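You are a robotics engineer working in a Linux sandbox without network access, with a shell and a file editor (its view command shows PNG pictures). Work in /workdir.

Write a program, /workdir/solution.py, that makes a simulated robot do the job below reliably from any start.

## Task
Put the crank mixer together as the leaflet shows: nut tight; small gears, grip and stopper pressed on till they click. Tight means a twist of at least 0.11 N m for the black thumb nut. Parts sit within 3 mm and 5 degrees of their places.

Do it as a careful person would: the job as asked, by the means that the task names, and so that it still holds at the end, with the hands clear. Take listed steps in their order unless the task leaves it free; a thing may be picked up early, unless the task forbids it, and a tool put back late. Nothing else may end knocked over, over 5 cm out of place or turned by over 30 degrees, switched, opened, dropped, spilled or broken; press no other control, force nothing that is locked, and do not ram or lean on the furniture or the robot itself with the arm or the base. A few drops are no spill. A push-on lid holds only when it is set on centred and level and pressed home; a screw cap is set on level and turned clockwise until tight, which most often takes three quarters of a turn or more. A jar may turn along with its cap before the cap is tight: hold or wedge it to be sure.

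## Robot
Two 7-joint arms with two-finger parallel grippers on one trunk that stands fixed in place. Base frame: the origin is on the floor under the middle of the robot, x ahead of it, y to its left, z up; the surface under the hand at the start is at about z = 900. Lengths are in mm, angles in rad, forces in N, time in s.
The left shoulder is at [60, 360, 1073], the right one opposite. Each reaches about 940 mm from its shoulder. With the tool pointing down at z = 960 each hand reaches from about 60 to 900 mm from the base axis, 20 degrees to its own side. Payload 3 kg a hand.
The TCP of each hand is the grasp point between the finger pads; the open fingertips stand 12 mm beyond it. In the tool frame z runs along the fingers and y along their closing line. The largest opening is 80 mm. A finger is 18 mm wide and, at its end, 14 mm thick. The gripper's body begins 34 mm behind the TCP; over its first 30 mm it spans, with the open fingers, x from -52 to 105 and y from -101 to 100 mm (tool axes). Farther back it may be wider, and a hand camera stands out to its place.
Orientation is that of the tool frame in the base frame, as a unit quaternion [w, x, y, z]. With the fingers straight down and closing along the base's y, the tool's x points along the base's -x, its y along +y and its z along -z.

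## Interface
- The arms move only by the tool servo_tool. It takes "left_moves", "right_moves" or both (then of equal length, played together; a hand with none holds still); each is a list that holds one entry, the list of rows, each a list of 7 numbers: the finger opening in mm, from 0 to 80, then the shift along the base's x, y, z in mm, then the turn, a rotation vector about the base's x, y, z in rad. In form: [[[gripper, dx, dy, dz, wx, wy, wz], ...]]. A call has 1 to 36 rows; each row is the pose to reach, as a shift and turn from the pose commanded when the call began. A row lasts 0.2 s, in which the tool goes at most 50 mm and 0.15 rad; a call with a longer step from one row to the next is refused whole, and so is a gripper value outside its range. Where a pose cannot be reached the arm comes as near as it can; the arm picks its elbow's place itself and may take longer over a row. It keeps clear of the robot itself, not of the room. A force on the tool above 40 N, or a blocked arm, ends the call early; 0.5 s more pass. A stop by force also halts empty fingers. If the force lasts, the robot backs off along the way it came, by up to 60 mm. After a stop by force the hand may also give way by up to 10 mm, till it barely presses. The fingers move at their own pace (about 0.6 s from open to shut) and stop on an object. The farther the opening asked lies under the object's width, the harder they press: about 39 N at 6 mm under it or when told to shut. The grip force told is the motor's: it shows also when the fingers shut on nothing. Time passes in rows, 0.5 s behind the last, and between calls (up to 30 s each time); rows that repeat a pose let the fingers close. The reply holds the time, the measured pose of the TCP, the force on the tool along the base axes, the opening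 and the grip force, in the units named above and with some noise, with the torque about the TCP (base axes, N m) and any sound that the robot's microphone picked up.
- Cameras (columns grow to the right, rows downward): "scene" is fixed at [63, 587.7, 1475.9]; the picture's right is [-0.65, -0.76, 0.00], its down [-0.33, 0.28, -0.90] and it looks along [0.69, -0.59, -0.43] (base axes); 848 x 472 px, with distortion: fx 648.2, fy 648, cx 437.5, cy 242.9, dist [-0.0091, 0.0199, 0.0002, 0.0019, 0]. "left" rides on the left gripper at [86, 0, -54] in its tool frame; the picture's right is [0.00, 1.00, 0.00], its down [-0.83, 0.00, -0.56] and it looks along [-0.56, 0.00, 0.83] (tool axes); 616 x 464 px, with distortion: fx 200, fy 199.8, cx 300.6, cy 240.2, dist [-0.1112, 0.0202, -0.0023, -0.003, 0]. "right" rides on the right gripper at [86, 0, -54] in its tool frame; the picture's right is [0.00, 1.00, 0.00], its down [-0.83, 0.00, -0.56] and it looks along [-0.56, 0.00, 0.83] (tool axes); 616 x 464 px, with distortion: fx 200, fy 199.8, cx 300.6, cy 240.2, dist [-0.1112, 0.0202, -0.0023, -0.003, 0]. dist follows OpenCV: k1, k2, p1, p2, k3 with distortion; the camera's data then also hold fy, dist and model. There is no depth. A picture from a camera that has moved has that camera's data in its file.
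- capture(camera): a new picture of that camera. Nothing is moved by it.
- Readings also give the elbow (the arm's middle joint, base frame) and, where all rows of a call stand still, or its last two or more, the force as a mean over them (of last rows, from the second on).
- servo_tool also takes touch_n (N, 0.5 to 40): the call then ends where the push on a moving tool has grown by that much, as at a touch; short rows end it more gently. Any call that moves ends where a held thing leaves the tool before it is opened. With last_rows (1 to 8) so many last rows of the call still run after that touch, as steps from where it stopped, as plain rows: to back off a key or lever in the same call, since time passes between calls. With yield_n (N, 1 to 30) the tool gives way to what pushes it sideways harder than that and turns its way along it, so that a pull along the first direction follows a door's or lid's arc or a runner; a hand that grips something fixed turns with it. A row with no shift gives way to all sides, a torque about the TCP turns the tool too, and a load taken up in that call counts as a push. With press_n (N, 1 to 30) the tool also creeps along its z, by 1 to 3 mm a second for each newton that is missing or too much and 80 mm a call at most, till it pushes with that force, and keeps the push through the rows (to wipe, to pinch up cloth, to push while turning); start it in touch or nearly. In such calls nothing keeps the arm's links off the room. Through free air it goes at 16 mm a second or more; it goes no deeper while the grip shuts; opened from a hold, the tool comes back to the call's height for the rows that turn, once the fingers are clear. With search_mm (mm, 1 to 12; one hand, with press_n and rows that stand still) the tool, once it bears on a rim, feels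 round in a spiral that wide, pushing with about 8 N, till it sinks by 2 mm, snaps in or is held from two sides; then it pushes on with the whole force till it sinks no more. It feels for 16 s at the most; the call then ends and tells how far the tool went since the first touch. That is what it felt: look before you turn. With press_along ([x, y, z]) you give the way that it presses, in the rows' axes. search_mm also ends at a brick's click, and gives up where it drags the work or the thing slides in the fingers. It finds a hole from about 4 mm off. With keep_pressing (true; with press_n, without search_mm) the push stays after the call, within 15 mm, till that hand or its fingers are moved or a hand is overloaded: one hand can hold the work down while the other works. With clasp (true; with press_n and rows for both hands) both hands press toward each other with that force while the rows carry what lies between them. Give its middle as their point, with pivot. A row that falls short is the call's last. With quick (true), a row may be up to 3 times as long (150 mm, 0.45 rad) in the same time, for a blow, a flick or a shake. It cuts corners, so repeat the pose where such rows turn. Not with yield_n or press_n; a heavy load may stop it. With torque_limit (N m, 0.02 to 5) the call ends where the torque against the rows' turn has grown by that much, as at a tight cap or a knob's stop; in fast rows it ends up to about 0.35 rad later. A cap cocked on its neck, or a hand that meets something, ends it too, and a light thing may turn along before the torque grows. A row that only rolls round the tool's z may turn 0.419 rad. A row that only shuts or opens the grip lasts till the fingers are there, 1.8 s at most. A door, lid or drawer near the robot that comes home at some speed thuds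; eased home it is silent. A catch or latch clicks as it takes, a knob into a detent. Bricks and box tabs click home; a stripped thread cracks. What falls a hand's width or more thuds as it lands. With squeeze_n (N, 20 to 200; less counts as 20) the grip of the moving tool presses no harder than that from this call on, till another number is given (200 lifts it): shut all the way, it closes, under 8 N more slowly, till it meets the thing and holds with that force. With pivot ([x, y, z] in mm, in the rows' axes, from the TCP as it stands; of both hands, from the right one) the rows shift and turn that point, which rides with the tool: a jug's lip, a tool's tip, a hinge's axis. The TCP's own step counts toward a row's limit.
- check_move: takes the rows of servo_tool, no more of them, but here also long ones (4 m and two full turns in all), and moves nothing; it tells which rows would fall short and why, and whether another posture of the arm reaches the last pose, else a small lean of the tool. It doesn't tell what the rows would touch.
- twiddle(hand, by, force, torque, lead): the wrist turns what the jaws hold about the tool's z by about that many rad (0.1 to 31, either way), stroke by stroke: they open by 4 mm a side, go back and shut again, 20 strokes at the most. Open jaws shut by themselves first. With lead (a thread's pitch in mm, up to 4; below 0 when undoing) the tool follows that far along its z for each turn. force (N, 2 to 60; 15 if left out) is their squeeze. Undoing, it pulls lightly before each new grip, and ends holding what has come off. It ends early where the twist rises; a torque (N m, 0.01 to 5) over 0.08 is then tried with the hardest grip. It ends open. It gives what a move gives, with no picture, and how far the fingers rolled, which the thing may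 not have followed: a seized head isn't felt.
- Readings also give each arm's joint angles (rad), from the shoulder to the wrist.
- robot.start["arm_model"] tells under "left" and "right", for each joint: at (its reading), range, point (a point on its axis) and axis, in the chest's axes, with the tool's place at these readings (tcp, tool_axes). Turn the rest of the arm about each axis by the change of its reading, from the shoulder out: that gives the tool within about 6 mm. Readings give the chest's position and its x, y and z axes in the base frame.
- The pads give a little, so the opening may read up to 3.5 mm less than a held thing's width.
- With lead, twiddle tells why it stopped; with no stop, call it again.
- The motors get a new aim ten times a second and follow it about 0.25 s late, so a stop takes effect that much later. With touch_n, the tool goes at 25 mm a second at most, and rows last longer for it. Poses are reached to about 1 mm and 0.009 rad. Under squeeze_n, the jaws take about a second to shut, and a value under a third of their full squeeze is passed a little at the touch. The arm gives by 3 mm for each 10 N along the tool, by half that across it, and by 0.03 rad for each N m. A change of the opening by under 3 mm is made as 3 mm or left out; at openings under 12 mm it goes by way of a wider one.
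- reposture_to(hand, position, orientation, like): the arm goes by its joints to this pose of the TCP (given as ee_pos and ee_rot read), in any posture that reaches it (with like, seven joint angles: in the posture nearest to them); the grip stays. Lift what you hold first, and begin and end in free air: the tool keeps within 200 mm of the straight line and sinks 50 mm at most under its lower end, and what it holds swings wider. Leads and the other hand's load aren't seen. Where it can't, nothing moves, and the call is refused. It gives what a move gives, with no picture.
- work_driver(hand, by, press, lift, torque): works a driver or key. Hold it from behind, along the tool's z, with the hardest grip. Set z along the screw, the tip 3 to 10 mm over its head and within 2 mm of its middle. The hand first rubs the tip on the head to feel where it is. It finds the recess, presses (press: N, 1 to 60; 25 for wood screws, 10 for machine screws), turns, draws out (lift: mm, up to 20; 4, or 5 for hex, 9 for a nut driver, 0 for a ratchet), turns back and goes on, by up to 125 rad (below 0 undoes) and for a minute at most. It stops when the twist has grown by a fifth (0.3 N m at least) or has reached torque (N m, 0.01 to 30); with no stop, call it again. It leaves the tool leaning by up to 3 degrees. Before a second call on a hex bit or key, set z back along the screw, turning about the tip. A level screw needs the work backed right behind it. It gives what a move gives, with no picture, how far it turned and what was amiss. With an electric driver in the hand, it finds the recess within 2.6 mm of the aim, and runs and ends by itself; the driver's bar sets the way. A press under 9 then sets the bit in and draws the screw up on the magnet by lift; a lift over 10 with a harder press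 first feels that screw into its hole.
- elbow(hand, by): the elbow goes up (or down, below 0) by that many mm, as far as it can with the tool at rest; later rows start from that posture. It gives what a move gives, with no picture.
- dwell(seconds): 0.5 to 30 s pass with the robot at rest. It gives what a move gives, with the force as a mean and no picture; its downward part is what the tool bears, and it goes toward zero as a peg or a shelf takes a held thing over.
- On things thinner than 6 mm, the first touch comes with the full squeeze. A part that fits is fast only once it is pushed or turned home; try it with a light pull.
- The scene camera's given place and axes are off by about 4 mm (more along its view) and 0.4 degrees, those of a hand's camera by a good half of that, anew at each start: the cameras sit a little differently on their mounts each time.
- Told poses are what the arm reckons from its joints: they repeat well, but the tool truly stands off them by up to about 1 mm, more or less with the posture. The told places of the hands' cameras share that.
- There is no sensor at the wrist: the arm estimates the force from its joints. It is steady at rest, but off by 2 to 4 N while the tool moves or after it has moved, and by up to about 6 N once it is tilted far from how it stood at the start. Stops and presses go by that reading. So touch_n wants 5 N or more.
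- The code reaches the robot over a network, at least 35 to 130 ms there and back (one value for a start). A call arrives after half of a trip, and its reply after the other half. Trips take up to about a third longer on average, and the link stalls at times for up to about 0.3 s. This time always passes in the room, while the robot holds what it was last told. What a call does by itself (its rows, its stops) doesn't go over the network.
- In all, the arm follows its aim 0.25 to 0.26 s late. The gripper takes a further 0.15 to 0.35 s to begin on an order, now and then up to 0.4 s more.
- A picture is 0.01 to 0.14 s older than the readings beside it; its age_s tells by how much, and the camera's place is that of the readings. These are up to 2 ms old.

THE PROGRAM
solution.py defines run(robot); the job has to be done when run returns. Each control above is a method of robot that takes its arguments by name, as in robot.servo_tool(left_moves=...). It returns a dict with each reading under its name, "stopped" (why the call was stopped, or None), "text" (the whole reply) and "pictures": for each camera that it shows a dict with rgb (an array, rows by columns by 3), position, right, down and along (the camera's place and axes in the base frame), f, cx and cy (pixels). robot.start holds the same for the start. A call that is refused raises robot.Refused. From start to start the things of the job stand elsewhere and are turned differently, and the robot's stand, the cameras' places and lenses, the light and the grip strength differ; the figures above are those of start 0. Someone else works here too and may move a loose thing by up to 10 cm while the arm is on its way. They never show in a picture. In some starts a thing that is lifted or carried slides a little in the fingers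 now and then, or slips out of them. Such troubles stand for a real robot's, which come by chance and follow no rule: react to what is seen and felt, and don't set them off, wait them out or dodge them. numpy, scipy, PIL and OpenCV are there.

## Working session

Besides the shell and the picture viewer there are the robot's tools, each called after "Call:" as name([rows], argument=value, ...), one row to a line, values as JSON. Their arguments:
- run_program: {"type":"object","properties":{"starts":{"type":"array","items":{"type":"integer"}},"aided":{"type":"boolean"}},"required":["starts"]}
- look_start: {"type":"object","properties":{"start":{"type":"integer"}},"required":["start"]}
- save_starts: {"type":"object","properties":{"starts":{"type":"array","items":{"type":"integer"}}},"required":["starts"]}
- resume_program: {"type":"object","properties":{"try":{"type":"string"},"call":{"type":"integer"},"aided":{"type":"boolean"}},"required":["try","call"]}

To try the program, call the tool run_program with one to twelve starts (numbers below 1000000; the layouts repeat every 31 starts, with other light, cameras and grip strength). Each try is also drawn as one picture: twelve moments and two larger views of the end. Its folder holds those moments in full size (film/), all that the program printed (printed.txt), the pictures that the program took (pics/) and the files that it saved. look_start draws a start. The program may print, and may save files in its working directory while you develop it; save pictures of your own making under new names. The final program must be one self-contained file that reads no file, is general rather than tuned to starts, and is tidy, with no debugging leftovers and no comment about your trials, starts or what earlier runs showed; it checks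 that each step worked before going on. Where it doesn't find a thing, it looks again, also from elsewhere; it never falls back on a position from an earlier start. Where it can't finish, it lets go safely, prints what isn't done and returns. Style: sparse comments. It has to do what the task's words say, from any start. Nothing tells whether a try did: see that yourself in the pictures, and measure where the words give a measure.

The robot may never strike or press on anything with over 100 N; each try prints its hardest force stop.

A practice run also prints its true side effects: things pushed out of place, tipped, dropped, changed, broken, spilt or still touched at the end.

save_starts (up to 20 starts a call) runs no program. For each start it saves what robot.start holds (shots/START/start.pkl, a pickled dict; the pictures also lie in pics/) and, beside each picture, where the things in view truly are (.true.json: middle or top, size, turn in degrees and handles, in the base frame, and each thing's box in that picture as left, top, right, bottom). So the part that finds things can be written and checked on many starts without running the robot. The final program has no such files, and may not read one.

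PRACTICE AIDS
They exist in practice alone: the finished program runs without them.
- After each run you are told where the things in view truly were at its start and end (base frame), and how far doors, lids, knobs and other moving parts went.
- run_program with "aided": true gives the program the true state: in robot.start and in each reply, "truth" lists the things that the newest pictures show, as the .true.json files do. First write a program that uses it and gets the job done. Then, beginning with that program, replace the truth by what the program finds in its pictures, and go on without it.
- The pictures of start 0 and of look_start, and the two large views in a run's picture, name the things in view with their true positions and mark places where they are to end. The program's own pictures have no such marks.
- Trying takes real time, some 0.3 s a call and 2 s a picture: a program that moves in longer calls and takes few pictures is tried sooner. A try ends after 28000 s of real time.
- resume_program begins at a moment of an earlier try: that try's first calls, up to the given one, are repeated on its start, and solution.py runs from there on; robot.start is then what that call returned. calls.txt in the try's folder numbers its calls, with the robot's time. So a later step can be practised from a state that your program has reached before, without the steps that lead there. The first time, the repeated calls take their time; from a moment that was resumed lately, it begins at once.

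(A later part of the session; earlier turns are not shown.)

```bash
cd /workdir; cat src/d_job.py
```

```text
# ---------------------------------------------------------------- the job

TILTS = (0.0, 0.15, 0.3, -0.15, -0.3, -0.5, -0.7)
LEAN_OVER = -0.72  # the steepest tilt in which the fingers still reach the board
THREAD, LEAD, TIGHT = 7.5, 1.25, 0.11
SPAN = 738  # how far from its shoulder a hand works over the mixer
BETWEEN = np.array([0.635, -0.635, np.pi + 0.635, np.pi - 0.635])  # headings that fit between the lid's post and rails
LID_PLAY = np.radians(6)  # how far the beaters let the lid turn on the jar


class Part:
    """seat: its foot in the finished mixer. entry, release: heights of its foot just before it meets its pin or hole,
    and where it is let go. grip: the TCP's height over its foot. width: what the jaws then read.
    flank: for a part that can topple, the point and the width by which it is taken when it lies."""

    def __init__(self, shape, seat, entry, release, grip, width, across=False, clicks=False, flank=None):
        self.shape, self.seat, self.entry, self.release = shape, Pose(seat), entry, release
        self.grip, self.width, self.across, self.clicks, self.flank = grip, width, across, clicks, flank
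        self.pose = self.held = self.reference = self.taken = None
        self.fitted = self.done = self.upset = False

    @property
    def attitudes(self):
        if not (self.upset and self.flank):
            return {STANDING}
        return {STANDING, LYING} if self.shape is BEATER else {STANDING, LYING, INVERTED}

    @property
    def gripped(self):
        return self.flank[1] if self.pose.lies else self.width

    @property
    def opening(self):
        return min(79.0, self.gripped + 20)


def leaflet():
    return [*(Part(BEATER, (0, y, 9), 43, 9, 76, 10.8, flank=((-16, 0, 32), 34)) for y in (-PIN_Y, PIN_Y)),
            Part(LID, (0, 0, 85), 114, 85, 40, 7.2),
            *(Part(PINION, (0, y, 97.5), 114, 104.5, 15, 15, clicks=True) for y in (-PIN_Y, PIN_Y)),
            Part(WHEEL, (0, 0, 97), 145, 97, 30.5, 13),
            Part(COVER, (0, 0, 97), 145, 97, 15, 57.4, across=True),
            Part(CRANK, (0, 0, 114), 145, 114.5, 14, 23, across=True),
            Part(NUT, (0, 0, 127.5), 145, 127.5 + THREAD, 16, 21),
            Part(GRIP, (0, -THROW, 122), 145, 123.7, 29, 20.7, clicks=True, flank=((0, 0, 24), 20.7)),
            Part(STOPPER, (FILLER_X, 0, 90), 104, 91, 23, 19.7, clicks=True, flank=((0, 0, 18), 19.7))]


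class Job:
    def __init__(self, robot):
        self.robot = robot
        self.arms = [Arm(robot, 'left'), Arm(robot, 'right')]
        self.parts = leaflet()
        self.lid, self.cover, self.crank, self.nut, self.grip = (
            next(part for part in self.parts if part.shape is shape) for shape in (LID, COVER, CRANK, NUT, GRIP))
        self.board = self.active = self.load = None
        self.base = None  # the jar's foot, turned as the lid once that is on
        self.lid_turn = self.crank_turn = 0.0  # of the lid on the jar, and of the crank on the lid
        self.jar_yaw = 0.0  # as it stood before the nut was turned
        self.unscrewed = 0.0
        self.pegs = []
        self.unsure = False

    # ------------------------------------------------------------ what stands where

    def seat(self, part):
        swung = self.crank_turn if part in (self.crank, self.grip) else 0.0
        return self.base @ upright(0, 0, 0, swung) @ part.seat

    def things(self, *without):
        found = [(JAR, self.base)] if self.base and JAR not in without else []
        for part in self.parts:
            pose = self.seat(part) if part.fitted else self.active.tool @ part.held if part.held else part.pose
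            if pose and part not in without:
                found.append((part.shape, pose))
        return found

    def mixer(self):
        """The shape by which the mixer is best seen, its pose, and the things that may hide it."""
        fitted = [part for part in self.parts if part.fitted]
        if not self.lid.fitted:
            return JARS[len(fitted)], self.base, self.things(JAR, *fitted)
        fixed = [part for part in fitted if part.done and part.shape in (PINION, WHEEL, COVER, STOPPER)]
        shape = LID.joined([(part.shape, part.seat.p - self.lid.seat.p) for part in fixed])
        return shape, self.seat(self.lid), self.things(self.lid, *fixed)

    def obstacles(self, *without):
        things = self.things(self.load, *without) + [(PEG, peg) for peg in self.pegs]
        things += [(GLASS, self.base)] if self.base and JAR not in without else []
        return np.vstack([np.zeros((0, 3))] + [pose(shape.cloud) for shape, pose in things])

    def apart(self, shape, pose, others):
        return all(norm((pose(shape.middle) - place(other.middle))[:2]) > 0.7 * (shape.girth + other.girth)
                   for other, place in others)

    # ------------------------------------------------------------ looking

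    def prepare(self):
        for arm in self.arms:
            arm.calibrate([])
        self.board = Board([arm.first_view for arm in self.arms])
        self.level_arms()
        views = []
        for arm in self.arms[::-1]:
            mine = self.overview(arm, 0)
            arm.calibrate(mine)
            views += mine
        self.survey(views)

    def level_arms(self):
        """Both hands touch the board till they agree on its height; from then on they reckon it alike."""
        felt = [np.inf, np.inf]
        for _ in range(6):
            higher = int(np.argmax(felt))
            felt[higher] = self.feel_board(self.arms[higher])
            if max(felt) < min(felt) + 3:
                self.board.top = felt[0]
                self.arms[1].bias, self.arms[1].trust = felt[0] - felt[1], 0
                return
        raise Trouble('the board is not felt where it is seen')

    def feel_board(self, arm):
        """The height of a bare spot near a front corner."""
        board = self.board
        spots = board.spots(10, 30)
        corner = np.array([board.low[0], board.middle[1] + arm.side * (board.high[1] - board.middle[1])])
        room = np.array([norm(board.clutter - spot[:2]).min(initial=50) for spot in spots])
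        spot = spots[np.argmin(norm(spots[:, :2] - corner) - 10 * room)]
        board.clutter = np.vstack([board.clutter, spot[:2]])
        stance = np.r_[spot + TIP * UP, 0, 0]
        self.use(arm)
        arm.opening = 0
        arm.go(raised(stance, 130), raised(stance, 62))
        felt = arm.tool.p[2] - TIP if arm.go(raised(stance, -15), touch_n=6) else np.inf
        trace(f'felt {felt:.1f}', arm)  # DEV
        arm.go(raised(stance, 130))
        return felt

    def overview(self, arm, round_):
        vantages = ([(-45, 280, 0), (-45, 90, 0)], [(0, 250, -0.9), (-20, 40, 0.9)], [(-110, 330, 0.5), (-110, 140, -0.4)])
        self.use(arm)
        arm.opening = 80
        views = []
        for dx, dy, heading in vantages[round_]:
            x, y = self.board.middle + (dx, arm.side * dy)
            self.travel(arm, np.array([x, y, self.board.top + 205, arm.side * heading, 0]))
            views.append(arm.look())
        return views

    def survey(self, views=()):
        """Finds the mixer and the loose parts, looking from further places while something is missing."""
        views = list(views)
        for round_ in range(6):
            if round_ or not views:
                views = views[-8:] + [view for arm in self.arms for view in self.overview(arm, round_ % 3)]
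            missing = self.take_stock(views)
            if not missing:
                return
        raise Missing('not found: ' + ', '.join(missing))

    def take_stock(self, views):
        loose = [part for part in self.parts if not part.fitted]
        for part in loose:
            part.pose = None
        found = self.search(self.mixer()[0], views, self.board.top + self.lid.fitted * self.lid.seat.p[2], [], {STANDING})
        if not found:
            return ['mixer jar']
        self.rebase(found[0])
        for shape in (LID, COVER, CRANK, WHEEL, GRIP, PINION, NUT, STOPPER, BEATER):
            wanted = [part for part in loose if part.shape is shape]
            if wanted:
                attitudes = set.union(*(part.attitudes for part in wanted))
                found = self.search(shape, views, self.board.top, self.things(), attitudes)
                found = sorted(found[:len(wanted)], key=lambda pose: (pose.lies, norm(pose.p - self.base.p)))
                for part, pose in zip(wanted, found):
                    part.pose = pose
        if not self.pegs and all(part.pose for part in loose):
            self.pegs = [part.pose for part in loose if part.shape is BEATER]
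        for part in loose:
            part.upset |= not part.pose
        return [part.shape.name for part in loose if not part.pose]

    def search(self, shape, views, z, others, attitudes):
        """The two likeliest places of a shape, by how well they suit several pictures."""
        rated = []
        for tipped in attitudes:
            if shape is BEATER:
                rated += [(quality(shape, pose, views, others) - (0.16 if pose.lies else 0.09), [], pose)
                          for pose in find_beaters(views, self.board, others, tipped == LYING)]
                continue
            for pose in (pose for view in views for pose in find_painted(shape, view, self.board, z, others, tipped)[:3]):
                near = sorted(views, key=lambda view: norm(view.eye - pose.p))[:3]
                scores = sorted(likeness(view, shape, pose, others) for view in near)
                rated.append((np.mean(scores[1:]) - (0.53 if tipped == INVERTED else 0.45), near[:2], pose))
        chosen = []
        for score, near, pose in sorted(rated, key=lambda rating: -rating[0]):
            if score > 0 and len(chosen) < 2 and self.apart(shape, pose, others + [(shape, p) for p in chosen]):
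                swing = max(0.1, shape.disc * shape.period / 2)
                chosen.append(settle(shape, pose, near, others, swing=swing) if near else pose)
        return chosen

    def rebase(self, pose):
        """Takes the jar's or the fitted lid's pose as the mixer's."""
        before = self.base or Pose()
        turned = wrap(pose.yaw - before.yaw, self.mixer()[0].period)
        self.base = upright(*pose.p[:2], self.board.top, before.yaw + turned)
        if self.lid.fitted and norm(self.base.p - before.p) < 15:
            self.lid_turn = np.clip(self.lid_turn + turned, -LID_PLAY, LID_PLAY)

    def track_mixer(self, view):
        """Updates the mixer's pose from a close picture; gives how far it was off."""
        before, (shape, pose, others) = self.base, self.mixer()
        near = scan(shape, [pose], lattice(around(24, 1.2), around(24, 1.2), [0]), [view], others)
        pins_hidden = self.load and norm(near.p - pose.p) < 4
        pose = settle(shape, near, [view], others, swing=0.7 if self.lid.fitted else 0 if pins_hidden else 0.15)
        note('track', shape, pose, view, others)  # DEV
        if quality(shape, pose, [view], others) < 0.22:
            others = self.things(JAR, *[part for part in self.parts if part.fitted])
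            found = find_painted(shape, view, self.board, pose.p[2], others)
            pose = max([pose, *found], key=lambda pose: quality(shape, pose, [view], others))
            note('track again', shape, pose, view, others)  # DEV
            if quality(shape, pose, [view], others) < 0.17 or norm((pose.p - before.p)[:2]) > 130:
                raise Lost('the mixer is not where it was')
        self.rebase(pose)
        return norm(self.base.p - before.p)

    def check_jar(self, view, reach):
        """For pictures that show only a part of the jar: makes sure that this is still in its place."""
        others = self.things(JAR)
        if len(edges_in(view, JAR, self.base, others)[0]) > 60:
            pose = scan(JAR, [self.base], lattice(around(reach, 0.7), around(reach, 0.7), [0]), [view], others)
            note('check', JAR, pose, view, others)  # DEV
            if quality(JAR, pose, [view], others) < 0.14:
                raise Lost('the mixer is not where it was')

    def track_crank(self, view):
        """Updates where the crank's pin stands; gives the heading of the crank as a whole."""
        shape = CRANK_WITH_GRIP if self.grip.fitted else CRANK
        others = self.things(self.crank, self.grip if self.grip.fitted else None)
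        pose = settle(shape, self.seat(self.crank), [view], others, reach=0.8, swing=0.7)
        note('crank', shape, pose, view, others)  # DEV
        if quality(shape, pose, [view], others) < 0.12:
            raise Trouble('the crank is not seen on the mixer')
        pin = self.base.inv()(pose((0, -THROW, 0)))
        self.crank_turn = np.arctan2(pin[0], -pin[1])
        return pose.yaw

    def track_part(self, part, view):
        """Updates a loose part's pose from a close picture; gives how far it was off."""
        shape, before, others = part.shape, part.pose, self.things(part)
        if shape is BEATER:
            pose = settle(shape, before, [view], others, reach=4, swing=0.2 if before.lies else QUARTER / 2)
            seen = quality(shape, pose, [view], others) > 0.1
        else:
            found = [settle(shape, before, [view], others, reach=4)]
            if part.upset or evidence(view, shape, found[0], others) < 1:
                for tipped in part.attitudes:
                    found += find_painted(shape, view, self.board, self.board.top, others, tipped)
            steep = (view.eye - before.p)[2] > 0.87 * norm(view.eye - before.p)  # from above, both ends look alike
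            scores = [evidence(view, shape, pose, others) * self.apart(shape, pose, others) -
                      0.09 * (steep and pose.tipped != before.tipped) for pose in found]
            pose, seen = found[np.argmax(scores)], max(scores) > 0.7
        if not seen:
            raise Lost('it is not where it was')
        part.pose, ends = pose, [(0, 0, 0), shape.height * UP]
        note('part', shape, part.pose, view, others)  # DEV
        return norm(pose(ends) - before(ends)).max()

    def seen_in_hand(self, part, view, held, play=0):
        """The held part's pose in the tool's frame, and how well it fits. With play it may have swung and slid,
        and sit that far to a side."""
        shape, tool = part.shape, view.tool
        pads = tool.moved(tool.R @ (0, 0, 4))
        pose = tool @ held
        if play:
            spins = around(0.12, 0.04) if shape.period else [0]
            drops = np.arange(0, 8 if part.pose.tipped else shape.height - part.grip + TIP - 2, 7)
            poses = [pads @ Pose(R=turn((0, pitch, spin))) @ pads.inv() @ pose.moved(-drop * UP)
                     for pitch in around(0.36, 1.5 / shape.span) for spin in spins for drop in drops]
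            pose = scan(shape, poses, lattice(around(play, 1), around(3, 1)) @ [tool.R[:, 0], UP], [view])
        spin = 0.02 if shape.period else 1e-4
        pose = refine(shape, pose, [view], (1, 0.3, 1, 1e-4, 0.05, spin) if play else (1, 0.3, 0.02, 1e-4, 1e-4, spin),
< truncated lines 285-573 >
...art.lies:
            return
        holds = [(arm, stance) for arm in self.arms for _, stance in self.grasps(arm, part, start, TILTS, cloud)[:4]]
        spots = self.board.spots(25, shape.span + 15)
        for spot in spots[np.argsort(norm(spots - start.p) + spots[:, 0])]:
            for heading in QUARTER * np.array([0, 0.5, -0.5, 1, -1]):
                goal, *askew = (upright(*spot, heading + a) @ shape.resting(LYING) for a in (0, 0.12, -0.12))
                if off_path(cloud, goal.p, goal(shape.height * UP)).min() < shape.radius + 8:
                    continue
                for arm, stance in holds:
                    laid = np.r_[(goal @ start.inv())(stance[:3]), stance[3] + heading - start.yaw, stance[4]]
                    options = self.rated(arm, [laid], part.opening, cloud, 2.5, 30, 0)
                    if options and all(self.grasps(arm, part, pose, [LEAN_OVER], cloud) for pose in askew):
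                        self.pick(arm, part, stance)
                        return self.put_down(arm, part, options[0][1])

    def drag_part(self, part):
        """Slides a flat part along under the fingertips."""
        start, cloud = part.pose, self.obstacles(part)
        room = min(part.shape.radius + 2, norm((cloud - start.p)[:, :2]).min() - 1)
        goal = next((pose for pose in self.open_spots(part)
                     if off_path(cloud, start.p, pose.p).min() > room and self.plan(part, pose)), None)
        if not goal:
            return
        tops = [(x, y, 17) for x, y in ((0, 30), (0, -30), (-17, 0))] if part is self.cover else [(0, -22, 8)]
        stances = [fingertips(start(top), heading, tilt) for top in tops for heading in HEADINGS for tilt in (*TILTS, 0.45)]
        arm, stance = self.best_stance(stances, 0, cloud, 3, goal.p - start.p)
        self.use(arm)
        arm.opening = 0
        self.travel(arm, raised(stance, 60))
        if self.track_part(part, arm.look()) > 8:
            raise Trouble('it has been moved')
        stance[:3] += part.pose.p - start.p
        arm.go(raised(stance, 22))
        arm.go(raised(stance, -4), touch_n=6)
        arm.press(6, way=goal.p - part.pose.p)
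        trace('dragged', arm, arm.tool.p[2] - stance[2])  # DEV
        arm.go(raised(arm.stance, 60))
        part.pose = goal
        self.track_part(part, arm.look())

    def place_jar(self, blocked=None):
        """Slides the mixer to where both hands work over it and have room beside it, if it doesn't stand so."""
        for _ in range(3):
            here = self.base.p
            spots = np.vstack([here, self.board.spots(4, JAR.radius + 10)])
            cost = norm(spots - here)
            for arm in self.arms:
                cost += 40 * np.maximum(0, norm((spots - arm.shoulder)[:, :2]) - SPAN)
                cost += 3 * np.maximum(0, norm((spots - arm.shoulder)[:, :2]) + 14 * (arm.side > 0) - SPAN)
            for part in self.parts:
                if not part.fitted and part.pose.lies:
                    cost += 12 * np.maximum(0, 185 - norm(spots - part.pose(part.flank[0])))
                elif not part.fitted and part.shape is not BEATER:
                    cost += (15 if part is blocked else 4) * np.maximum(0, 128 - norm(spots - part.pose.p))
            cloud = self.obstacles(JAR, *[part for part in self.parts if part.fitted])
            free = (i for i in np.argsort(cost) if not i or off_path(cloud, here, spots[i]).min() > JAR.radius + 2)
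            best = next(free)
            if cost[0] - cost[best] < 100:
                return
            self.drag_jar(spots[best])

    def drag_jar(self, goal):
        """By its rim or, once the lid is on, by the top of the lid's post."""
        if self.lid.fitted:
            top = self.nut if self.nut.fitted else self.lid
            width, stances = top.width, [fingertips(self.base((0, 0, 130)), h, tilt) for h in HEADINGS for tilt in TILTS[:3]]
        else:
            width, stances = 3.2, [fingertips(self.base.p + turn(UP * a) @ (58.5, 0, 70), a + side)
                                   for a in HEADINGS for side in (QUARTER, -QUARTER)]
        cloud = self.obstacles(JAR, *[part for part in self.parts if part.fitted and part.shape not in (BEATER, GRIP)])
        arm, stance = self.best_stance(stances, 34, cloud, 4, goal - self.base.p)
        self.use(arm)
        arm.opening = 34
        self.travel(arm, raised(stance, 45), descend=False)
        before = self.base.p
        if self.track_mixer(arm.look()) > 8:
            return
        stance[:3] += self.base.p - before
        arm.go(raised(stance, 28))
        self.close_on(arm, stance, width)
        arm.go(stance + np.r_[goal - self.base.p, 0, 0], touch_n=15)
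        self.base = self.base.moved((arm.tool.p - stance[:3]) * (1, 1, 0))
        self.let_go(arm, 34, 45)
        self.track_mixer(arm.look())

    def surround_nut(self, arm):
        """Opens the fingers, winds the wrist back and sets them round the nut."""
        arm.ease()
        arm.jaws(34)
        heading = arm.bearing(self.base.p) + arm.roll_range[1]
        height = self.nut.seat.p[2] + self.nut.grip + 1.5 + self.unscrewed * LEAD / (2 * np.pi)
        if norm(arm.tool.p - self.base((0, 0, height))) > 10:
            self.travel(arm, np.r_[self.base((0, 0, height + 20)), heading, 0])
        arm.roll(heading - arm.stance[3])
        arm.go(np.r_[self.base((0, 0, height)), heading, 0])

    def screw(self, arm):
        """One stroke of the wrist down the nut's thread."""
        stroke = min(self.unscrewed, arm.stance[3] - arm.bearing(self.base.p) - arm.roll_range[0])
        arm.roll(-stroke, press_n=4)
        self.unscrewed -= stroke
        trace(f'stroke {self.unscrewed:.1f}', arm, arm.tool.p[2] - self.board.top)  # DEV

    def tighten(self):
        """Screws the nut down, then turns on till the wrist feels the twist. Bearing down keeps the jar from turning."""
        arm = self.active
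        for _ in range(24):
            self.surround_nut(arm)
            if self.unscrewed > 0:
                arm.shut_on(self.nut.width)
                self.screw(arm)
                continue
            start = arm.stance
            idle = arm.mean_twist()
            arm.go(start)
            arm.shut_on(self.nut.width)
            twist = arm.mean_twist(press_n=7) - idle
            trace(f'twist {twist:.3f} idle {idle:.3f}', arm, arm.tool.p[2] - self.board.top)  # DEV
            if twist >= TIGHT:
                return self.let_go(arm, 34)
            self.unscrewed = 1.5 * (twist < TIGHT / 2)
        raise Trouble('it does not come tight')

    def press_home(self, part):
        """Presses on the part's top with the shut fingers till it clicks."""
        arm = self.active
        top = self.seat(part)((0, 0, part.shape.height + TIP))
        stances = [np.r_[top, heading, 0] for heading in arm.stance[3] + HEADINGS]
        cloud = self.obstacles()
        options = self.rated(arm, stances, 0, cloud[norm((cloud - top)[:, :2]) > 12], 0.5, 10, arm.stance[3])
        if not options:
            raise Trouble('there is no room to press it')
        stance = options[0][1]
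        arm.jaws(0)
        self.travel(arm, raised(stance, 12)) if abs(stance[3] - arm.stance[3]) > 0.1 else arm.go(raised(stance, 12))
        arm.go(raised(stance, -4), touch_n=6)
        trace('top', arm, arm.tool.p[2] - stance[2])  # DEV
        if -2 < arm.tool.p[2] - stance[2] < 8:
            for force in (20, 30):
                if not arm.clicked:
                    arm.press(force)
                    trace(f'press {force}', arm, arm.tool.p[2] - stance[2])  # DEV
            if not arm.clicked:
                arm.go(raised(arm.stance, -8), touch_n=6)
        arm.go(raised(stance, 25))
        if not arm.clicked:
            raise Trouble('it did not click')

    def seen_fitted(self, part, view):
        """The part's pose on its seat, None if it isn't there."""
        self.track_mixer(view)
        if part is self.crank:
            self.track_crank(view)
        shape, others = part.shape, self.things(part)
        pose = settle(shape, self.seat(part), [view], others, reach=2, swing=QUARTER / 2 if shape is BEATER else 0.1)
        fit = quality(shape, pose, [view], others)
        note(f'fitted {fit + (shape is not BEATER and likeness(view, shape, pose)):.2f}', shape, pose, view, others)  # DEV
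        seen = fit > 0.14 if shape is BEATER else fit + likeness(view, shape, pose) > 0.45
        return pose if seen else None

    def finish(self, part):
        if part is self.nut:
            self.tighten()
        pose = self.seen_fitted(part, self.active.look()) or self.seen_fitted(part, self.look_from(QUARTER / 2))
        if not pose:
            part.fitted = False
            raise Lost('it is not on its seat')
        askew = wrap(pose.yaw - self.base.yaw, QUARTER)
        if part.shape is BEATER and abs(askew) > 0.06:
            axis = self.seat(part).p
            stances = [fingertips(axis + (part.grip - TIP) * UP, heading, tilt) for heading in HEADINGS for tilt in TILTS]
            self.nudge(part, stances, axis, -askew)
            raise Trouble('it sat askew')
        if part.clicks:
            self.press_home(part)
        part.done = True

    def assemble(self, part):
        if not part.fitted:
            self.fit(part)
        self.finish(part)

    def look_from(self, heading):
        """A picture of the mixer from aslant above, which also shows the near edge of the jar's foot."""
        arm = self.active
        arm.opening = 79
        self.travel(arm, np.r_[self.base.p + turn(UP * heading) @ (-40, 0, 190), heading, 0])
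        return arm.look()

    def inspect(self):
        """Measures from two sides how the lid and the crank are turned; gives the way from the lid's axis to the jar's."""
        offsets, yaws = [], []
        for heading in sorted((-QUARTER / 2, QUARTER / 2), key=lambda heading: abs(heading - self.active.stance[3])):
            view = self.look_from(heading)
            self.track_mixer(view)
            yaws.append((self.base.yaw, self.track_crank(view)))
            others = self.things(JAR)
            jar = settle(FOOT, self.base, [view], others)
            note('foot', JAR, jar, view, others)  # DEV
            if quality(FOOT, jar, [view], others) > 0.3:
                offsets.append((jar.p - self.base.p) * (1, 1, 0))
        lid, crank = np.mean(np.unwrap(yaws, axis=0), 0)
        self.rebase(upright(*self.base.p, lid))
        self.crank_turn = wrap(crank - lid)
        if self.lid_turn < -0.7 * LID_PLAY:
            self.lid_turn = -LID_PLAY
        return np.mean(offsets or [np.zeros(3)], 0)

    def nudge(self, part, stances, axis, by, shift=0.0):
        """Grips a fitted part in one of the stances, turns it about an upright axis and shifts it."""
        arm, stance = self.best_stance(stances, part.opening, self.obstacles(), 1.5)
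        self.use(arm)
        arm.opening = part.opening
        self.travel(arm, raised(stance, 22))
        self.close_on(arm, stance, part.width)
        arm.go(*[np.r_[axis + turn(UP * by * k) @ (stance[:3] - axis) + shift * k, stance[3] + by * k, stance[4]]
                 for k in (1 / 3, 2 / 3, 1)], touch_n=15)
        self.let_go(arm, part.width + 12, 35)

    def square_up(self):
        """Turning the nut drags the crank round, the lid through its play, and at times the jar: all are set straight."""
        for angle, distance in np.linspace((0.025, 1.0), (0.043, 2.5), 7):
            offset = self.inspect()
            spun = wrap(self.base.yaw - self.lid_turn - self.jar_yaw)
            swing = self.grip.fitted * (self.crank_turn + self.lid_turn / 2)
            trace(f'square jar {np.degrees(spun):.1f} lid {np.degrees(self.lid_turn):.1f} crank {np.degrees(self.crank_turn):.1f} offset {offset}', self.active)  # DEV
            stances = [np.r_[self.base((0, y, 116)), self.base.yaw + side, 0]
                       for y in (0, 12, 25) for side in (QUARTER, -QUARTER)]
            if abs(spun) > 0.35:
                self.nudge(self.cover, stances, self.base.p, -0.6 * np.sign(spun))
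            elif abs(self.lid_turn) > angle or norm(offset) > distance:
                self.nudge(self.cover, stances, self.base.p, -self.lid_turn, offset)
            elif abs(swing) > angle:
                stances = [np.r_[self.seat(self.grip)((0, 0, self.grip.grip)), heading, 0] for heading in HEADINGS]
                self.nudge(self.grip, stances, self.base.p, -swing)
            else:
                return
        if self.grip.fitted:
            raise Trouble('the lid and the crank do not stay straight')

    def recover(self):
        """Frees the hand after a step that failed, and looks afresh where something is not as it was."""
        arm, part = self.active, self.load
        if part and arm.holding and not part.fitted:
            stance = None if part.shape is BEATER else self.free_stance(arm, part, part.held)
            self.put_down(arm, part, part.taken if stance is None else stance)
        elif part:
            # Lost right over its seat, a part has most likely dropped into place; this is checked next.
            in_place = part is not self.nut and norm((arm.tool.p - self.seat(part).p)[:2]) < 4
            part.fitted |= in_place
            part.upset = True
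            self.unsure |= not in_place
            self.let_go(arm, part.opening)
        if self.unsure:
            self.survey()
            self.unsure = False

    def persist(self, name, tries, step, *arguments):
        for _ in range(tries):
            try:
                self.recover()
                return step(*arguments)
            except Trouble as trouble:
                print(f'{name}: {trouble}')
                self.unsure |= isinstance(trouble, Lost)
        raise Trouble(f'gave up on the {name}')

    def carry_out(self):
        self.prepare()
        for part in self.parts:
            self.persist(part.shape.name, 8, self.assemble, part)
            if part in (self.nut, self.parts[-1]):
                self.persist('alignment', 3, self.square_up)

    def withdraw(self):
        """Sets down whatever is still held, and takes the hand away."""
        arm = self.active
        try:
            if self.load:
                if arm.holding:
                    arm.go(raised(arm.stance, self.board.top - arm.stance[2]), touch_n=7)
                self.let_go(arm, self.load.opening)
            if arm:
                self.park(arm)
        except Trouble as trouble:
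            print(f'The hand is not clear: {trouble}')


def run(robot):
    job = Job(robot)
    try:
        job.carry_out()
        print('The mixer is assembled.')
    except (Trouble, Missing, robot.Refused) as trouble:
        left = ', '.join(part.shape.name for part in job.parts if not part.done)
        print(f'Stopped: {trouble}. Not fitted: {left or "none"}')
    job.withdraw()
```

```bash
cd /workdir; sed -n 280,580p src/d_job.py
```

```text
            poses = [pads @ Pose(R=turn((0, pitch, spin))) @ pads.inv() @ pose.moved(-drop * UP)
                     for pitch in around(0.36, 1.5 / shape.span) for spin in spins for drop in drops]
            pose = scan(shape, poses, lattice(around(play, 1), around(3, 1)) @ [tool.R[:, 0], UP], [view])
        spin = 0.02 if shape.period else 1e-4
        pose = refine(shape, pose, [view], (1, 0.3, 1, 1e-4, 0.05, spin) if play else (1, 0.3, 0.02, 1e-4, 1e-4, spin),
                      frame=pads)
        return tool.inv() @ pose, quality(shape, pose, [view])

    def keep_hold(self, part, view):
        """Keeps how the part looks in the fingers. If it didn't stand level, the picture alone tells how it is held."""
        looked, fit = self.seen_in_hand(part, view, part.held)
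        if fit < 0.22 or fit < 0.4 and part.shape.span > 30:
            askew, askew_fit = self.seen_in_hand(part, view, part.held, 3)
            if askew_fit > fit + 0.12:
                part.held, looked, fit = askew, askew, askew_fit
        part.reference = (part.held, looked, fit)

    def track_hold(self, part, view):
        """Follows the part if it slides in the fingers, by comparing with how it looked when it was gripped."""
        held, looked, fit = part.reference
        steady, steady_fit = self.seen_in_hand(part, view, looked)
        steady_fit -= 0.08 * max(0, norm(steady.p - looked.p) - 1)
        slid, slid_fit = self.seen_in_hand(part, view, looked, 1) if steady_fit < 0.72 * fit else (steady, 0)
        has_slid = slid_fit > steady_fit + 0.08
        part.held = (slid if has_slid else steady) @ looked.inv() @ held
        note_hold(part, view, fit, steady_fit, slid_fit, steady, slid, has_slid)  # DEV
        return has_slid

    # ------------------------------------------------------------ planning

    def rated(self, arm, stances, opening, cloud, least, rise, heading, reluctance=0.1):
        """Those of the stances that the arm can take and leave upward, with their costs, cheapest first."""
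        found = []
        for stance in stances:
            stance = arm.unwound(stance)
            if stance is None or not (arm.reaches(stance) and arm.reaches(raised(stance, rise))):
                continue
            body = tool_at(stance)(BODY.cloud)
            floor = np.where(body[:, 0] < self.board.low[0] - 8, COUNTER + 10, self.board.top + 2)
            room = min(clearance(stance, opening, cloud), (body[:, 2] - floor).min())
            overhang = body[:, 0].max() - self.board.high[0]
            if room >= least and overhang < 75:
                found.append((15 / min(room + 3, 15) + 4 * abs(stance[4]) + reluctance * abs(stance[3] - heading) +
                              max(0, overhang - 30) / 10 + max(0, arm.stretch(stance) - 690) / 20, stance))
        return sorted(found, key=lambda option: option[0])

    def best_stance(self, stances, opening, cloud, least, way=np.zeros(3)):
        """The arm and the stance in which to take hold of something and move it that way."""
        options = [(cost + 2 * (arm is not self.active), arm, stance) for arm in self.arms
                   for cost, stance in self.rated(arm, stances, opening, cloud, least, 12, arm.stance[3])]
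        for _, arm, stance in sorted(options, key=lambda option: option[0]):
            if self.rated(arm, [stance + np.r_[way, 0, 0]], opening, cloud, least, 12, 0):
                return arm, stance
        raise Trouble('no hand can get at it')

    def grasps(self, arm, part, pose, tilts, cloud):
        point = pose((0, 0, part.grip - TIP))
        headings = pose.yaw + np.array([QUARTER, -QUARTER]) if part.across else HEADINGS
        if part.shape is PINION:
            headings = np.r_[self.base.yaw + BETWEEN, HEADINGS]
        if pose.tipped:
            point = np.maximum(pose(part.flank[0]) - 9 * UP, (-np.inf, -np.inf, self.board.top + 1.3))
            headings = pose.yaw + np.array([0, np.pi]) if pose.lies else HEADINGS
        stances = [fingertips(point, heading, tilt) for heading in headings for tilt in tilts]
        return self.rated(arm, stances, part.opening, cloud, 2.5, 35 if part.shape is BEATER else 10, arm.stance[3])

    def placings(self, arm, part, held, goal, cloud, rise, heading, least=0.8):
        """Ways to hold the part upright at the goal, turned as the goal where that shows."""
        headings, opening = heading + HEADINGS, part.gripped + 10
        if part.shape is PINION:
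            headings, opening = goal.yaw + BETWEEN, part.gripped
        elif part.shape.period:
            facing = (tool_at(carrying(held, goal.p, 0)) @ held).yaw
            headings = goal.yaw - facing + np.arange(0, 2 * np.pi - 0.1, part.shape.period)
        stances = [carrying(held, goal.p, h) for h in headings]
        return self.rated(arm, stances, opening, cloud, least, rise, heading, 3 if part.shape is BEATER else 1.5)

    def fittings(self, arm, part, held, cloud, heading, least=0.8):
        goal = self.seat(part).moved((part.release - part.seat.p[2]) * UP)
        return self.placings(arm, part, held, goal, cloud, self.clear_height(part) - part.release, heading, least)

    def clear_height(self, part):
        """The height over the board at which the part's foot passes over the mixer as it now is."""
        tops = [other.seat.p[2] + other.shape.height for other in self.parts if other.fitted]
        return max(part.entry, max(tops + [GLASS.height]) + 7)

    def plan(self, part, pose):
        """The arm and the grasp with which a part standing at this pose can be fitted, or None."""
        if pose.tipped:
            return None
        before, part.pose = part.pose, pose
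        cloud, best = self.obstacles(), (np.inf, None)
        part.pose = before
        for arm in self.arms:
            for cost, stance in self.grasps(arm, part, pose, TILTS[:1] if part.shape in (NUT, PINION) else TILTS, cloud):
                cost += 0.5 * (arm is not self.active)
                if cost > best[0] - 1:
                    break
                for more, _ in self.fittings(arm, part, tool_at(stance).inv() @ pose, cloud, stance[3])[:1]:
                    best = min(best, (cost + more, (arm, stance)), key=lambda option: option[0])
        return best[1]

    def open_spots(self, part):
        """Places with room for the part to stand, the nearest first. Standing it up is easiest at the front edge."""
        spots = self.board.spots(14, part.shape.radius + 12)
        for shape, pose in self.things(part) + [(PEG, peg) for peg in self.pegs]:
            gap = shape.radius + part.shape.radius + (30 if shape is JAR else 9)
            spots = spots[off_path(spots, pose.p, pose(shape.height * UP)) > gap]
        seat = self.seat(part).p
        handy = np.array([any(norm((np.array([spot, seat]) - arm.shoulder)[:, :2]).max() < SPAN + 8 for arm in self.arms)
                          for spot in spots])
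        cost = norm(spots - part.pose.p) + 300 * ~handy + 3 * bool(part.pose.tipped) * spots[:, 0]
        return [upright(*spot, part.pose.yaw) for spot in spots[np.argsort(cost)][:90]]

    def free_stance(self, arm, part, held):
        """A stance for standing the part on an open spot from where it can be fitted, or None."""
        cloud = self.obstacles(part)
        for pose in self.open_spots(part):
            options = self.placings(arm, part, held, pose, cloud, 12, arm.stance[3])
            if options and self.plan(part, pose):
                return options[0][1]
        return None

    # ------------------------------------------------------------ moving

    def use(self, arm):
        if self.active not in (None, arm):
            self.park(self.active)
        self.active = arm
        if arm.wandered:
            self.park(arm)
            trace(f'wandered {np.array(arm.joints)}', arm)  # DEV
            arm.raise_elbow()
            trace(f'raised {np.array(arm.joints)}', arm)  # DEV

    def park(self, arm):
        self.travel(arm, np.array([470, 370 * arm.side, COUNTER + 300, -0.3 * arm.side, 0]))

    def travel(self, arm, goal, descend=True):
        """Up, across over everything in between, and down to the goal. A load gets room to slide in the fingers."""
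        start, cloud = arm.stance, self.obstacles()
        carried = [BODY.corners, FINGER.corners] + ([self.load.held(self.load.shape.corners)] if self.load else [])
        hang = max(stance[2] - tool_at(stance)(np.vstack(carried))[:, 2].min() for stance in (start, goal))
        highest = cloud[off_path(cloud, start, goal) < 135, 2].max(initial=self.board.top + 40)
        level = highest + hang + (22 if self.load else 9)
        up, over = (raised(stance, max(0, level - stance[2])) for stance in (start, goal))
        arm.go(up, over, goal) if descend else arm.go(up, over)

    def close_on(self, arm, stance, width):
        """Lowers the open fingers round something and shuts them."""
        if arm.go(stance, touch_n=10) and arm.tool.p[2] > stance[2] + 2:
            raise Lost('the fingers met something on their way down')
        arm.shut_on(width)

    def let_go(self, arm, opening, rise=30):
        arm.ease()
        arm.jaws(opening)
        if self.load:
            self.load.held, self.load = None, None
        arm.go(raised(arm.stance, rise))

    def pick(self, arm, part, stance):
        self.use(arm)
        arm.opening = part.opening
        lift = max(part.shape.height + 30 - part.grip, 25)
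        self.travel(arm, raised(stance, lift), descend=False)
        for below in (0, 12):
            before, view = part.pose, arm.look()
            if not below:
                self.check_jar(view, 3)
            if self.track_part(part, view) > 8:
                raise Trouble('it has been moved')
            stance[:2] = (part.pose @ before.inv())(stance[:3])[:2]
            stance[3] += wrap(part.pose.yaw - before.yaw, np.pi) * (part.across or before.lies)
            arm.go(raised(stance, lift - below))
        self.close_on(arm, stance, part.gripped)

        # The fingers centre the part, and square it if it has flat sides.
        held = arm.tool.inv() @ part.pose
        level = tool_at(np.r_[0, 0, 0, stance[3:]])
        yaw = stance[3] + QUARTER + np.pi * round((part.pose.yaw - stance[3] - QUARTER) / np.pi)
        part.held = Pose(held.p * (1, 0, 1), level.R.T @ (turn(UP * yaw) if part.shape is COVER else part.pose.R))
        self.load, part.taken, arm.holding, arm.clicked = part, stance, True, False
        self.keep_hold(part, arm.look())

    def put_down(self, arm, part, stance):
        def aim():
            return stance if goal.tipped else carrying(part.held, np.r_[goal.p[:2], self.board.top], stance[3])

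        goal = tool_at(stance) @ part.reference[0]
        self.travel(arm, raised(aim(), 30))
        self.track_hold(part, arm.look())
        stance = aim()
        arm.go(raised(stance, 27))
        if not self.lower(arm, stance) and part.shape is BEATER:
            raise Trouble('it does not come to rest')
        pose = arm.tool @ part.held
        part.pose = upright(*pose(part.shape.middle)[:2], self.board.top, pose.yaw) @ part.shape.resting(goal.tipped)
        self.let_go(arm, arm.width + 12, pose(part.shape.corners)[:, 2].max() + 32 - stance[2])
        if goal.tipped:
            self.track_part(part, arm.look())

    def lower(self, arm, stance, within=4.5, onto=True):
        """Lowers the load till it rests, feeling for the hole if it is held up; says whether it arrived."""
        stance = stance.copy()
        for force in (7, 11, 12):
            if force == 12:
                arm.press(8, search_mm=3)
                stance[:2] = arm.tool.p[:2]
            arm.go(raised(stance, -8 * onto), touch_n=force)
            trace('lower', arm, arm.tool.p[2] - stance[2])  # DEV
            if arm.tool.p[2] - stance[2] < within:
                return True
        return False

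    def bring_over(self, arm, part):
        """Carries the part to just above its seat, and gives the stance in which it is let go."""
        def aim():
            options = self.fittings(arm, part, part.held, self.obstacles(), arm.stance[3], -1)
            if not options:
                raise Trouble('there is no way to its seat with this hold')
            return options[0][1]

        clear = self.clear_height(part)
        for _ in range(3):
            self.travel(arm, raised(aim(), clear - part.release), descend=False)
            if self.check_aim(arm, part) < 8:
                break
        else:
            raise Lost('the mixer does not stay in place')
        if arm.stance[2] - aim()[2] > part.entry - part.release + 12:
            arm.go(raised(aim(), clear - part.release), raised(aim(), part.entry - part.release))
            self.check_aim(arm, part)
        stance = aim()
        arm.go(raised(stance, part.entry - part.release))
        return stance

    def check_aim(self, arm, part):
        view = arm.look()
        if self.track_hold(part, view) and part.shape in (NUT, PINION):
            raise Trouble('it has slid in the fingers')
        if part is self.lid:
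            self.check_jar(view, 1.4)
            return 0
        moved = self.track_mixer(view)
        if part is self.grip:
            self.track_crank(view)
        return moved

    def fit(self, part):
        if not self.lid.fitted:
            self.place_jar()
        remedies = [self.shift, self.lay_ready, self.shift] * bool(part.pose.tipped) + [self.shift, self.place_jar]
        while not (plan := self.plan(part, part.pose)):
            if not remedies:
                raise Lost('no hand can bring it to its seat')
            remedies.pop(0)(part)
        arm, stance = plan
        trace(f'plan {part.shape.name} {stance.round(2)}', arm)  # DEV
        self.pick(arm, part, stance)
        for _ in range(2):
            stance = self.bring_over(arm, part)
            note_aim(part, self.seat(part), arm)  # DEV
            if self.lower(arm, stance, min(4.5, (part.entry - part.release) / 4), onto=part.shape is not PINION):
                break
            arm.go(raised(arm.stance, 12))
        else:
            raise Lost('it does not go onto its seat')
        part.fitted = True
        if part is self.nut:
            self.base = upright(*(arm.tool @ part.held).p[:2], self.board.top, self.base.yaw)
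            self.jar_yaw = self.base.yaw - self.lid_turn
            self.unscrewed = 2 * np.pi * THREAD / LEAD + 0.15
            self.screw(arm)
        else:
            self.let_go(arm, part.width + (6 if part.shape is PINION else 10), part.shape.height + 22 - part.grip + TIP)

    def shift(self, part):
        """Moves a part to a spot from where it can be fitted. A tipped one is also turned up by a quarter turn."""
        if part.across:
            return self.drag_part(part)
        pose, cloud = part.pose, self.obstacles()
        for arm in sorted(self.arms, key=lambda arm: norm(arm.shoulder - pose.p)):
            for _, stance in self.grasps(arm, part, pose, [LEAN_OVER] if pose.tipped else TILTS, cloud)[:2]:
                as_lying = upright(*stance[:4]) @ Pose((-16, 0, 0), turn((0, QUARTER, 0)))
                goal = self.free_stance(arm, part, tool_at(stance).inv() @ (as_lying if pose.tipped == INVERTED else pose))
                if goal is not None:
                    self.pick(arm, part, stance)
                    return self.put_down(arm, part, goal)

    def lay_ready(self, part):
        """Lays a toppled part where and how a hand can lean over its top."""
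        shape, start, cloud = part.shape, part.pose, self.obstacles(part)
        if not start.lies:
            return
        holds = [(arm, stance) for arm in self.arms for _, stance in self.grasps(arm, part, start, TILTS, cloud)[:4]]
        spots = self.board.spots(25, shape.span + 15)
        for spot in spots[np.argsort(norm(spots - start.p) + spots[:, 0])]:
            for heading in QUARTER * np.array([0, 0.5, -0.5, 1, -1]):
                goal, *askew = (upright(*spot, heading + a) @ shape.resting(LYING) for a in (0, 0.12, -0.12))
                if off_path(cloud, goal.p, goal(shape.height * UP)).min() < shape.radius + 8:
```

View /workdir/runs/034_start156/film.png

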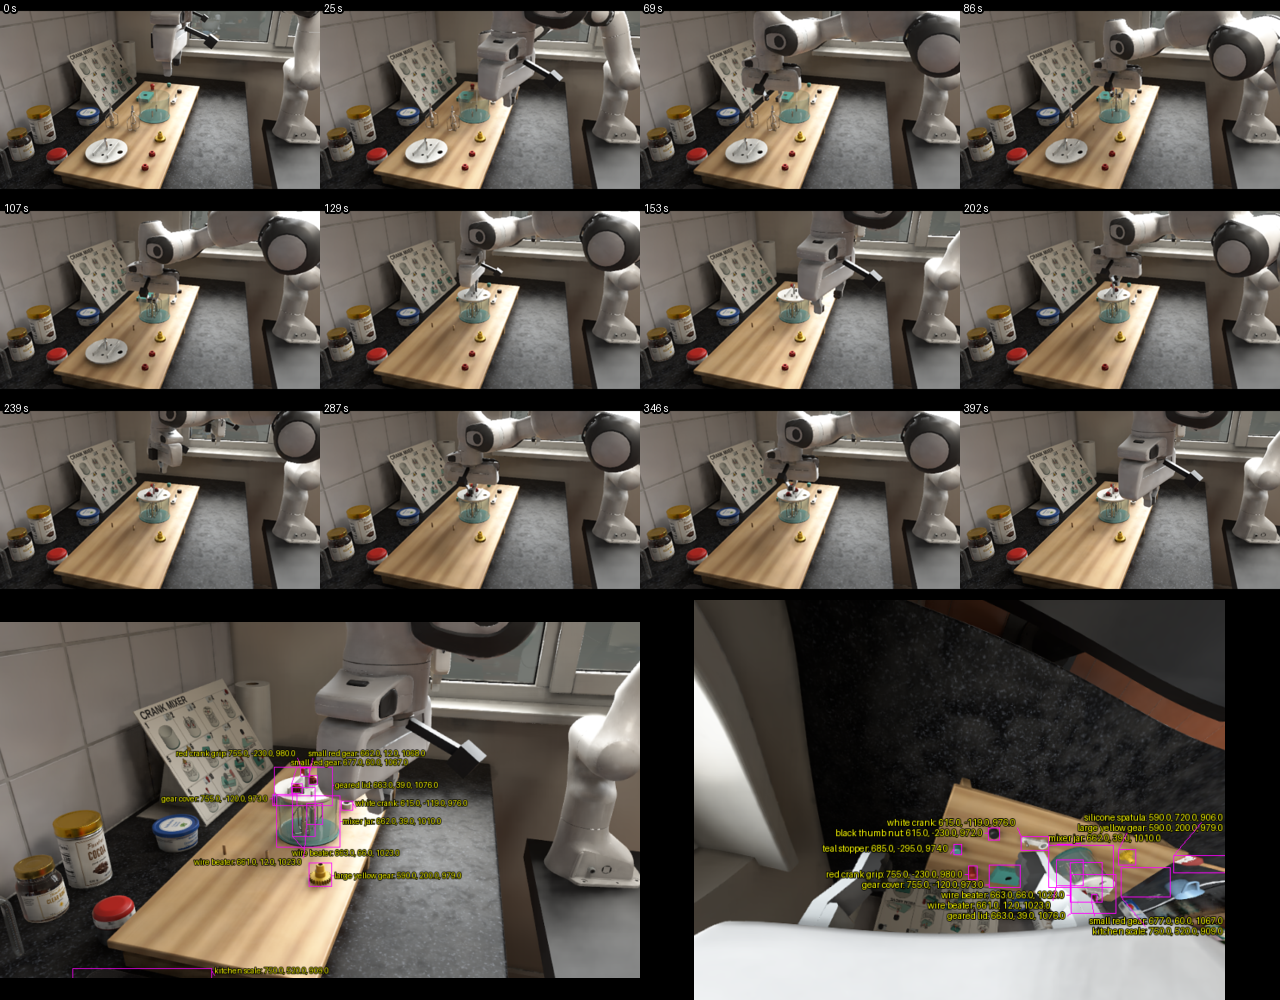

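```bash
cd /workdir; wc -l runs/034_start156/calls.txt; sed -n 75,150p runs/034_start156/calls.txt | cut -c1-200; ls runs/034_start156/pics
```

```text
208 runs/034_start156/calls.txt
75 141.0 s capture
76 142.3 s servo_tool
77 143.6 s servo_tool
78 144.6 s servo_tool
79 147.3 s servo_tool
80 147.4 s capture
81 149.6 s servo_tool
82 149.6 s capture
83 152.6 s servo_tool
84 155.1 s servo_tool
85 155.2 s capture
86 157.6 s servo_tool
87 157.6 s capture
88 177.9 s servo_tool
89 181.4 s servo_tool
90 181.5 s capture
91 182.6 s servo_tool
92 182.7 s capture
93 183.6 s servo_tool
94 185.4 s servo_tool
95 186.7 s servo_tool
96 186.8 s capture
97 190.6 s servo_tool
98 190.7 s capture
99 192.6 s servo_tool
100 192.7 s capture
101 194.0 s servo_tool
102 195.3 s servo_tool
103 196.4 s servo_tool
104 197.4 s servo_tool
105 197.4 s capture
106 199.2 s servo_tool
107 202.1 s servo_tool
108 204.2 s servo_tool
109 206.0 s servo_tool
110 207.1 s servo_tool
111 210.1 s servo_tool
112 210.1 s capture
113 212.6 s servo_tool
114 212.7 s capture
115 213.6 s servo_tool
116 215.3 s servo_tool
117 216.5 s servo_tool
118 216.5 s capture
119 220.4 s servo_tool
120 220.5 s capture
121 222.5 s servo_tool
122 222.5 s capture
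123 224.7 s servo_tool
124 226.1 s servo_tool
125 227.5 s servo_tool
126 228.5 s servo_tool
127 228.5 s capture
128 234.2 s servo_tool
129 236.8 s servo_tool
130 236.8 s capture
131 239.1 s servo_tool
132 244.1 s servo_tool
133 245.8 s servo_tool
134 247.7 s servo_tool
135 249.4 s servo_tool
136 250.5 s servo_tool
137 251.4 s servo_tool
138 251.5 s capture
139 257.0 s servo_tool
140 257.0 s capture
141 259.1 s servo_tool
142 264.1 s servo_tool
143 266.2 s servo_tool
144 267.9 s servo_tool
145 269.7 s servo_tool
146 270.8 s servo_tool
147 271.8 s servo_tool
148 271.8 s capture
149 277.3 s servo_tool
150 277.3 s capture
000_left.json
000_left.png
000_right.json
000_right.png
000_scene.json
000_scene.png
012_right.json
012_right.png
015_right.json
015_right.png
019_left.json
019_left.png
021_left.json
021_left.png
024_left.json
024_left.png
026_left.json
026_left.png
031_left.json
031_left.png
033_left.json
033_left.png
036_left.json
036_left.png
042_left.json
042_left.png
044_left.json
044_left.png
046_left.json
046_left.png
051_left.json
051_left.png
054_left.json
054_left.png
056_left.json
056_left.png
062_left.json
062_left.png
065_left.json
065_left.png
067_left.json
067_left.png
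072_left.json
072_left.png
074_left.json
074_left.png
076_left.json
076_left.png
082_left.json
082_left.png
084_left.json
084_left.png
087_left.json
087_left.png
091_left.json
091_left.png
097_left.json
097_left.png
099_left.json
099_left.png
103_right.json
103_right.png
105_right.json
105_right.png
109_left.json
109_left.png
111_left.json
111_left.png
115_left.json
115_left.png
118_left.json
118_left.png
120_left.json
120_left.png
125_left.json
125_left.png
133_left.json
133_left.png
135_left.json
135_left.png
140_left.json
140_left.png
142_left.json
142_left.png
144_left.json
144_left.png
150_left.json
150_left.png
153_left.json
153_left.png
162_left.json
162_left.png
165_left.json
165_left.png
174_left.json
174_left.png
176_left.json
176_left.png
185_left.json
185_left.png
187_left.json
187_left.png
196_left.json
196_left.png
198_left.json
198_left.png
207_left.json
207_left.png
209_left.json
209_left.png
218_left.json
218_left.png
220_left.json
220_left.png
229_left.json
229_left.png
231_left.json
231_left.png
```

```bash
cd /workdir; python3 - <<'E'
from PIL import Image, ImageDraw
import os
d='runs/034_start156/pics/'
names=['097_left','099_left','133_left','135_left','140_left','142_left','144_left','150_left','153_left','162_left','165_left','231_left']
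W=Image.new('RGB',(4*400,3*400))
for i,n in enumerate(names):
    im=Image.open(d+n+'.png').crop((200,130,400,330)).resize((400,400),Image.LANCZOS)
    ImageDraw.Draw(im).text((4,4),n,fill='yellow')
    W.paste(im,((i%4)*400,(i//4)*400))
W.save('pics/m.png')
E
sed -n 1,120p src/a_geometry.py
```

```text
"""Assembles the crank mixer. Parts are found by fitting their shapes to the hand cameras' pictures."""
import copy

import cv2
import numpy as np
from scipy.spatial import ConvexHull
from scipy.spatial.transform import Rotation

QUARTER = np.pi / 2
UP = np.array([0.0, 0.0, 1.0])
HEADINGS = np.arange(24) * np.pi / 12
STANDING, LYING, INVERTED = range(3)
COUNTER = 900.0


class Trouble(Exception):
    """A step did not work."""


class Lost(Trouble):
    """Something is not where it was thought to be."""


class Missing(Exception):
    """Something is nowhere to be seen."""


# ---------------------------------------------------------------- geometry

def turn(vector):
    return Rotation.from_rotvec(vector).as_matrix()


def rotvec(matrix):
    return Rotation.from_matrix(matrix).as_rotvec()


def wrap(angle, period=2 * np.pi):
    return (angle + period / 2) % period - period / 2


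def norm(v):
    return np.linalg.norm(v, axis=-1)


def lattice(*axes):
    return np.stack(np.meshgrid(*axes, indexing='ij'), -1).reshape(-1, len(axes))


def around(reach, step):
    n = int(reach / step + 0.5)
    return np.arange(-n, n + 1) * step


def off_path(points, a, b):
    """Level distance of the points from the line from a to b."""
    way, points = (b - a)[:2], points[..., :2] - a[:2]
    return norm(points - np.clip(points @ way / (way @ way + 1e-9), 0, 1)[..., None] * way)


class Pose:
    def __init__(self, p=(0, 0, 0), R=np.eye(3)):
        self.p, self.R = np.array(p, float), R

    def __call__(self, points):
        return np.asarray(points, float) @ self.R.T + self.p

    def __matmul__(self, other):
        return Pose(self(other.p), self.R @ other.R)

    def inv(self):
        return Pose(-self.p @ self.R, self.R.T)

    def moved(self, shift):
        return Pose(self.p + shift, self.R)

    @property
    def yaw(self):
        return np.arctan2(self.R[1, 0] - self.R[0, 1], self.R[0, 0] + self.R[1, 1])

    @property
    def tipped(self):
        """In quarter turns: STANDING, LYING or INVERTED."""
        return round(np.arccos(np.clip(self.R[2, 2], -1, 1)) / QUARTER)

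    @property
    def lies(self):
        return self.tipped == LYING


def upright(x, y, z, yaw=0.0):
    return Pose((x, y, z), turn(UP * yaw))


class Solid:
    """A convex piece of a shape, with sample points along its edges."""

    def __init__(self, corners, paint, step=1.5):
        hull = ConvexHull(corners)
        self.corners, self.paint, self.step = hull.points[hull.vertices], paint, step
        self.planes = np.unique(hull.equations.round(4), axis=0)
        faces, samples = hull.equations[:, :3], []
        for i, (triangle, neighbours) in enumerate(zip(hull.simplices, hull.neighbors)):
            for k, j in enumerate(neighbours):
                if j > i and faces[i] @ faces[j] < 0.9999:
                    a, b = hull.points[np.delete(triangle, k)]
                    n = int(norm(b - a) / step) + 1
                    samples += [np.r_[a + (b - a) * (m + 0.5) / n, (b - a) / norm(b - a), faces[i], faces[j]]
                                for m in range(n)]
        self.edges = np.array(samples)

    def crossing(self, points, eye):
        """Whether each line from a point to the eye meets the solid: before the point, and at all."""
        way = eye - points
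        way /= norm(way)[:, None]
        gap = -(points @ self.planes[:, :3].T + self.planes[:, 3] + 0.15)
        slope = way @ self.planes[:, :3].T
        t = gap / np.where(abs(slope) < 1e-9, 1e-9, slope)
        enter, leave = np.where(slope < 0, t, -1e9).max(1), np.where(slope >= 0, t, 1e9).min(1)
        return (enter < leave) & (leave > 0), enter < leave
```

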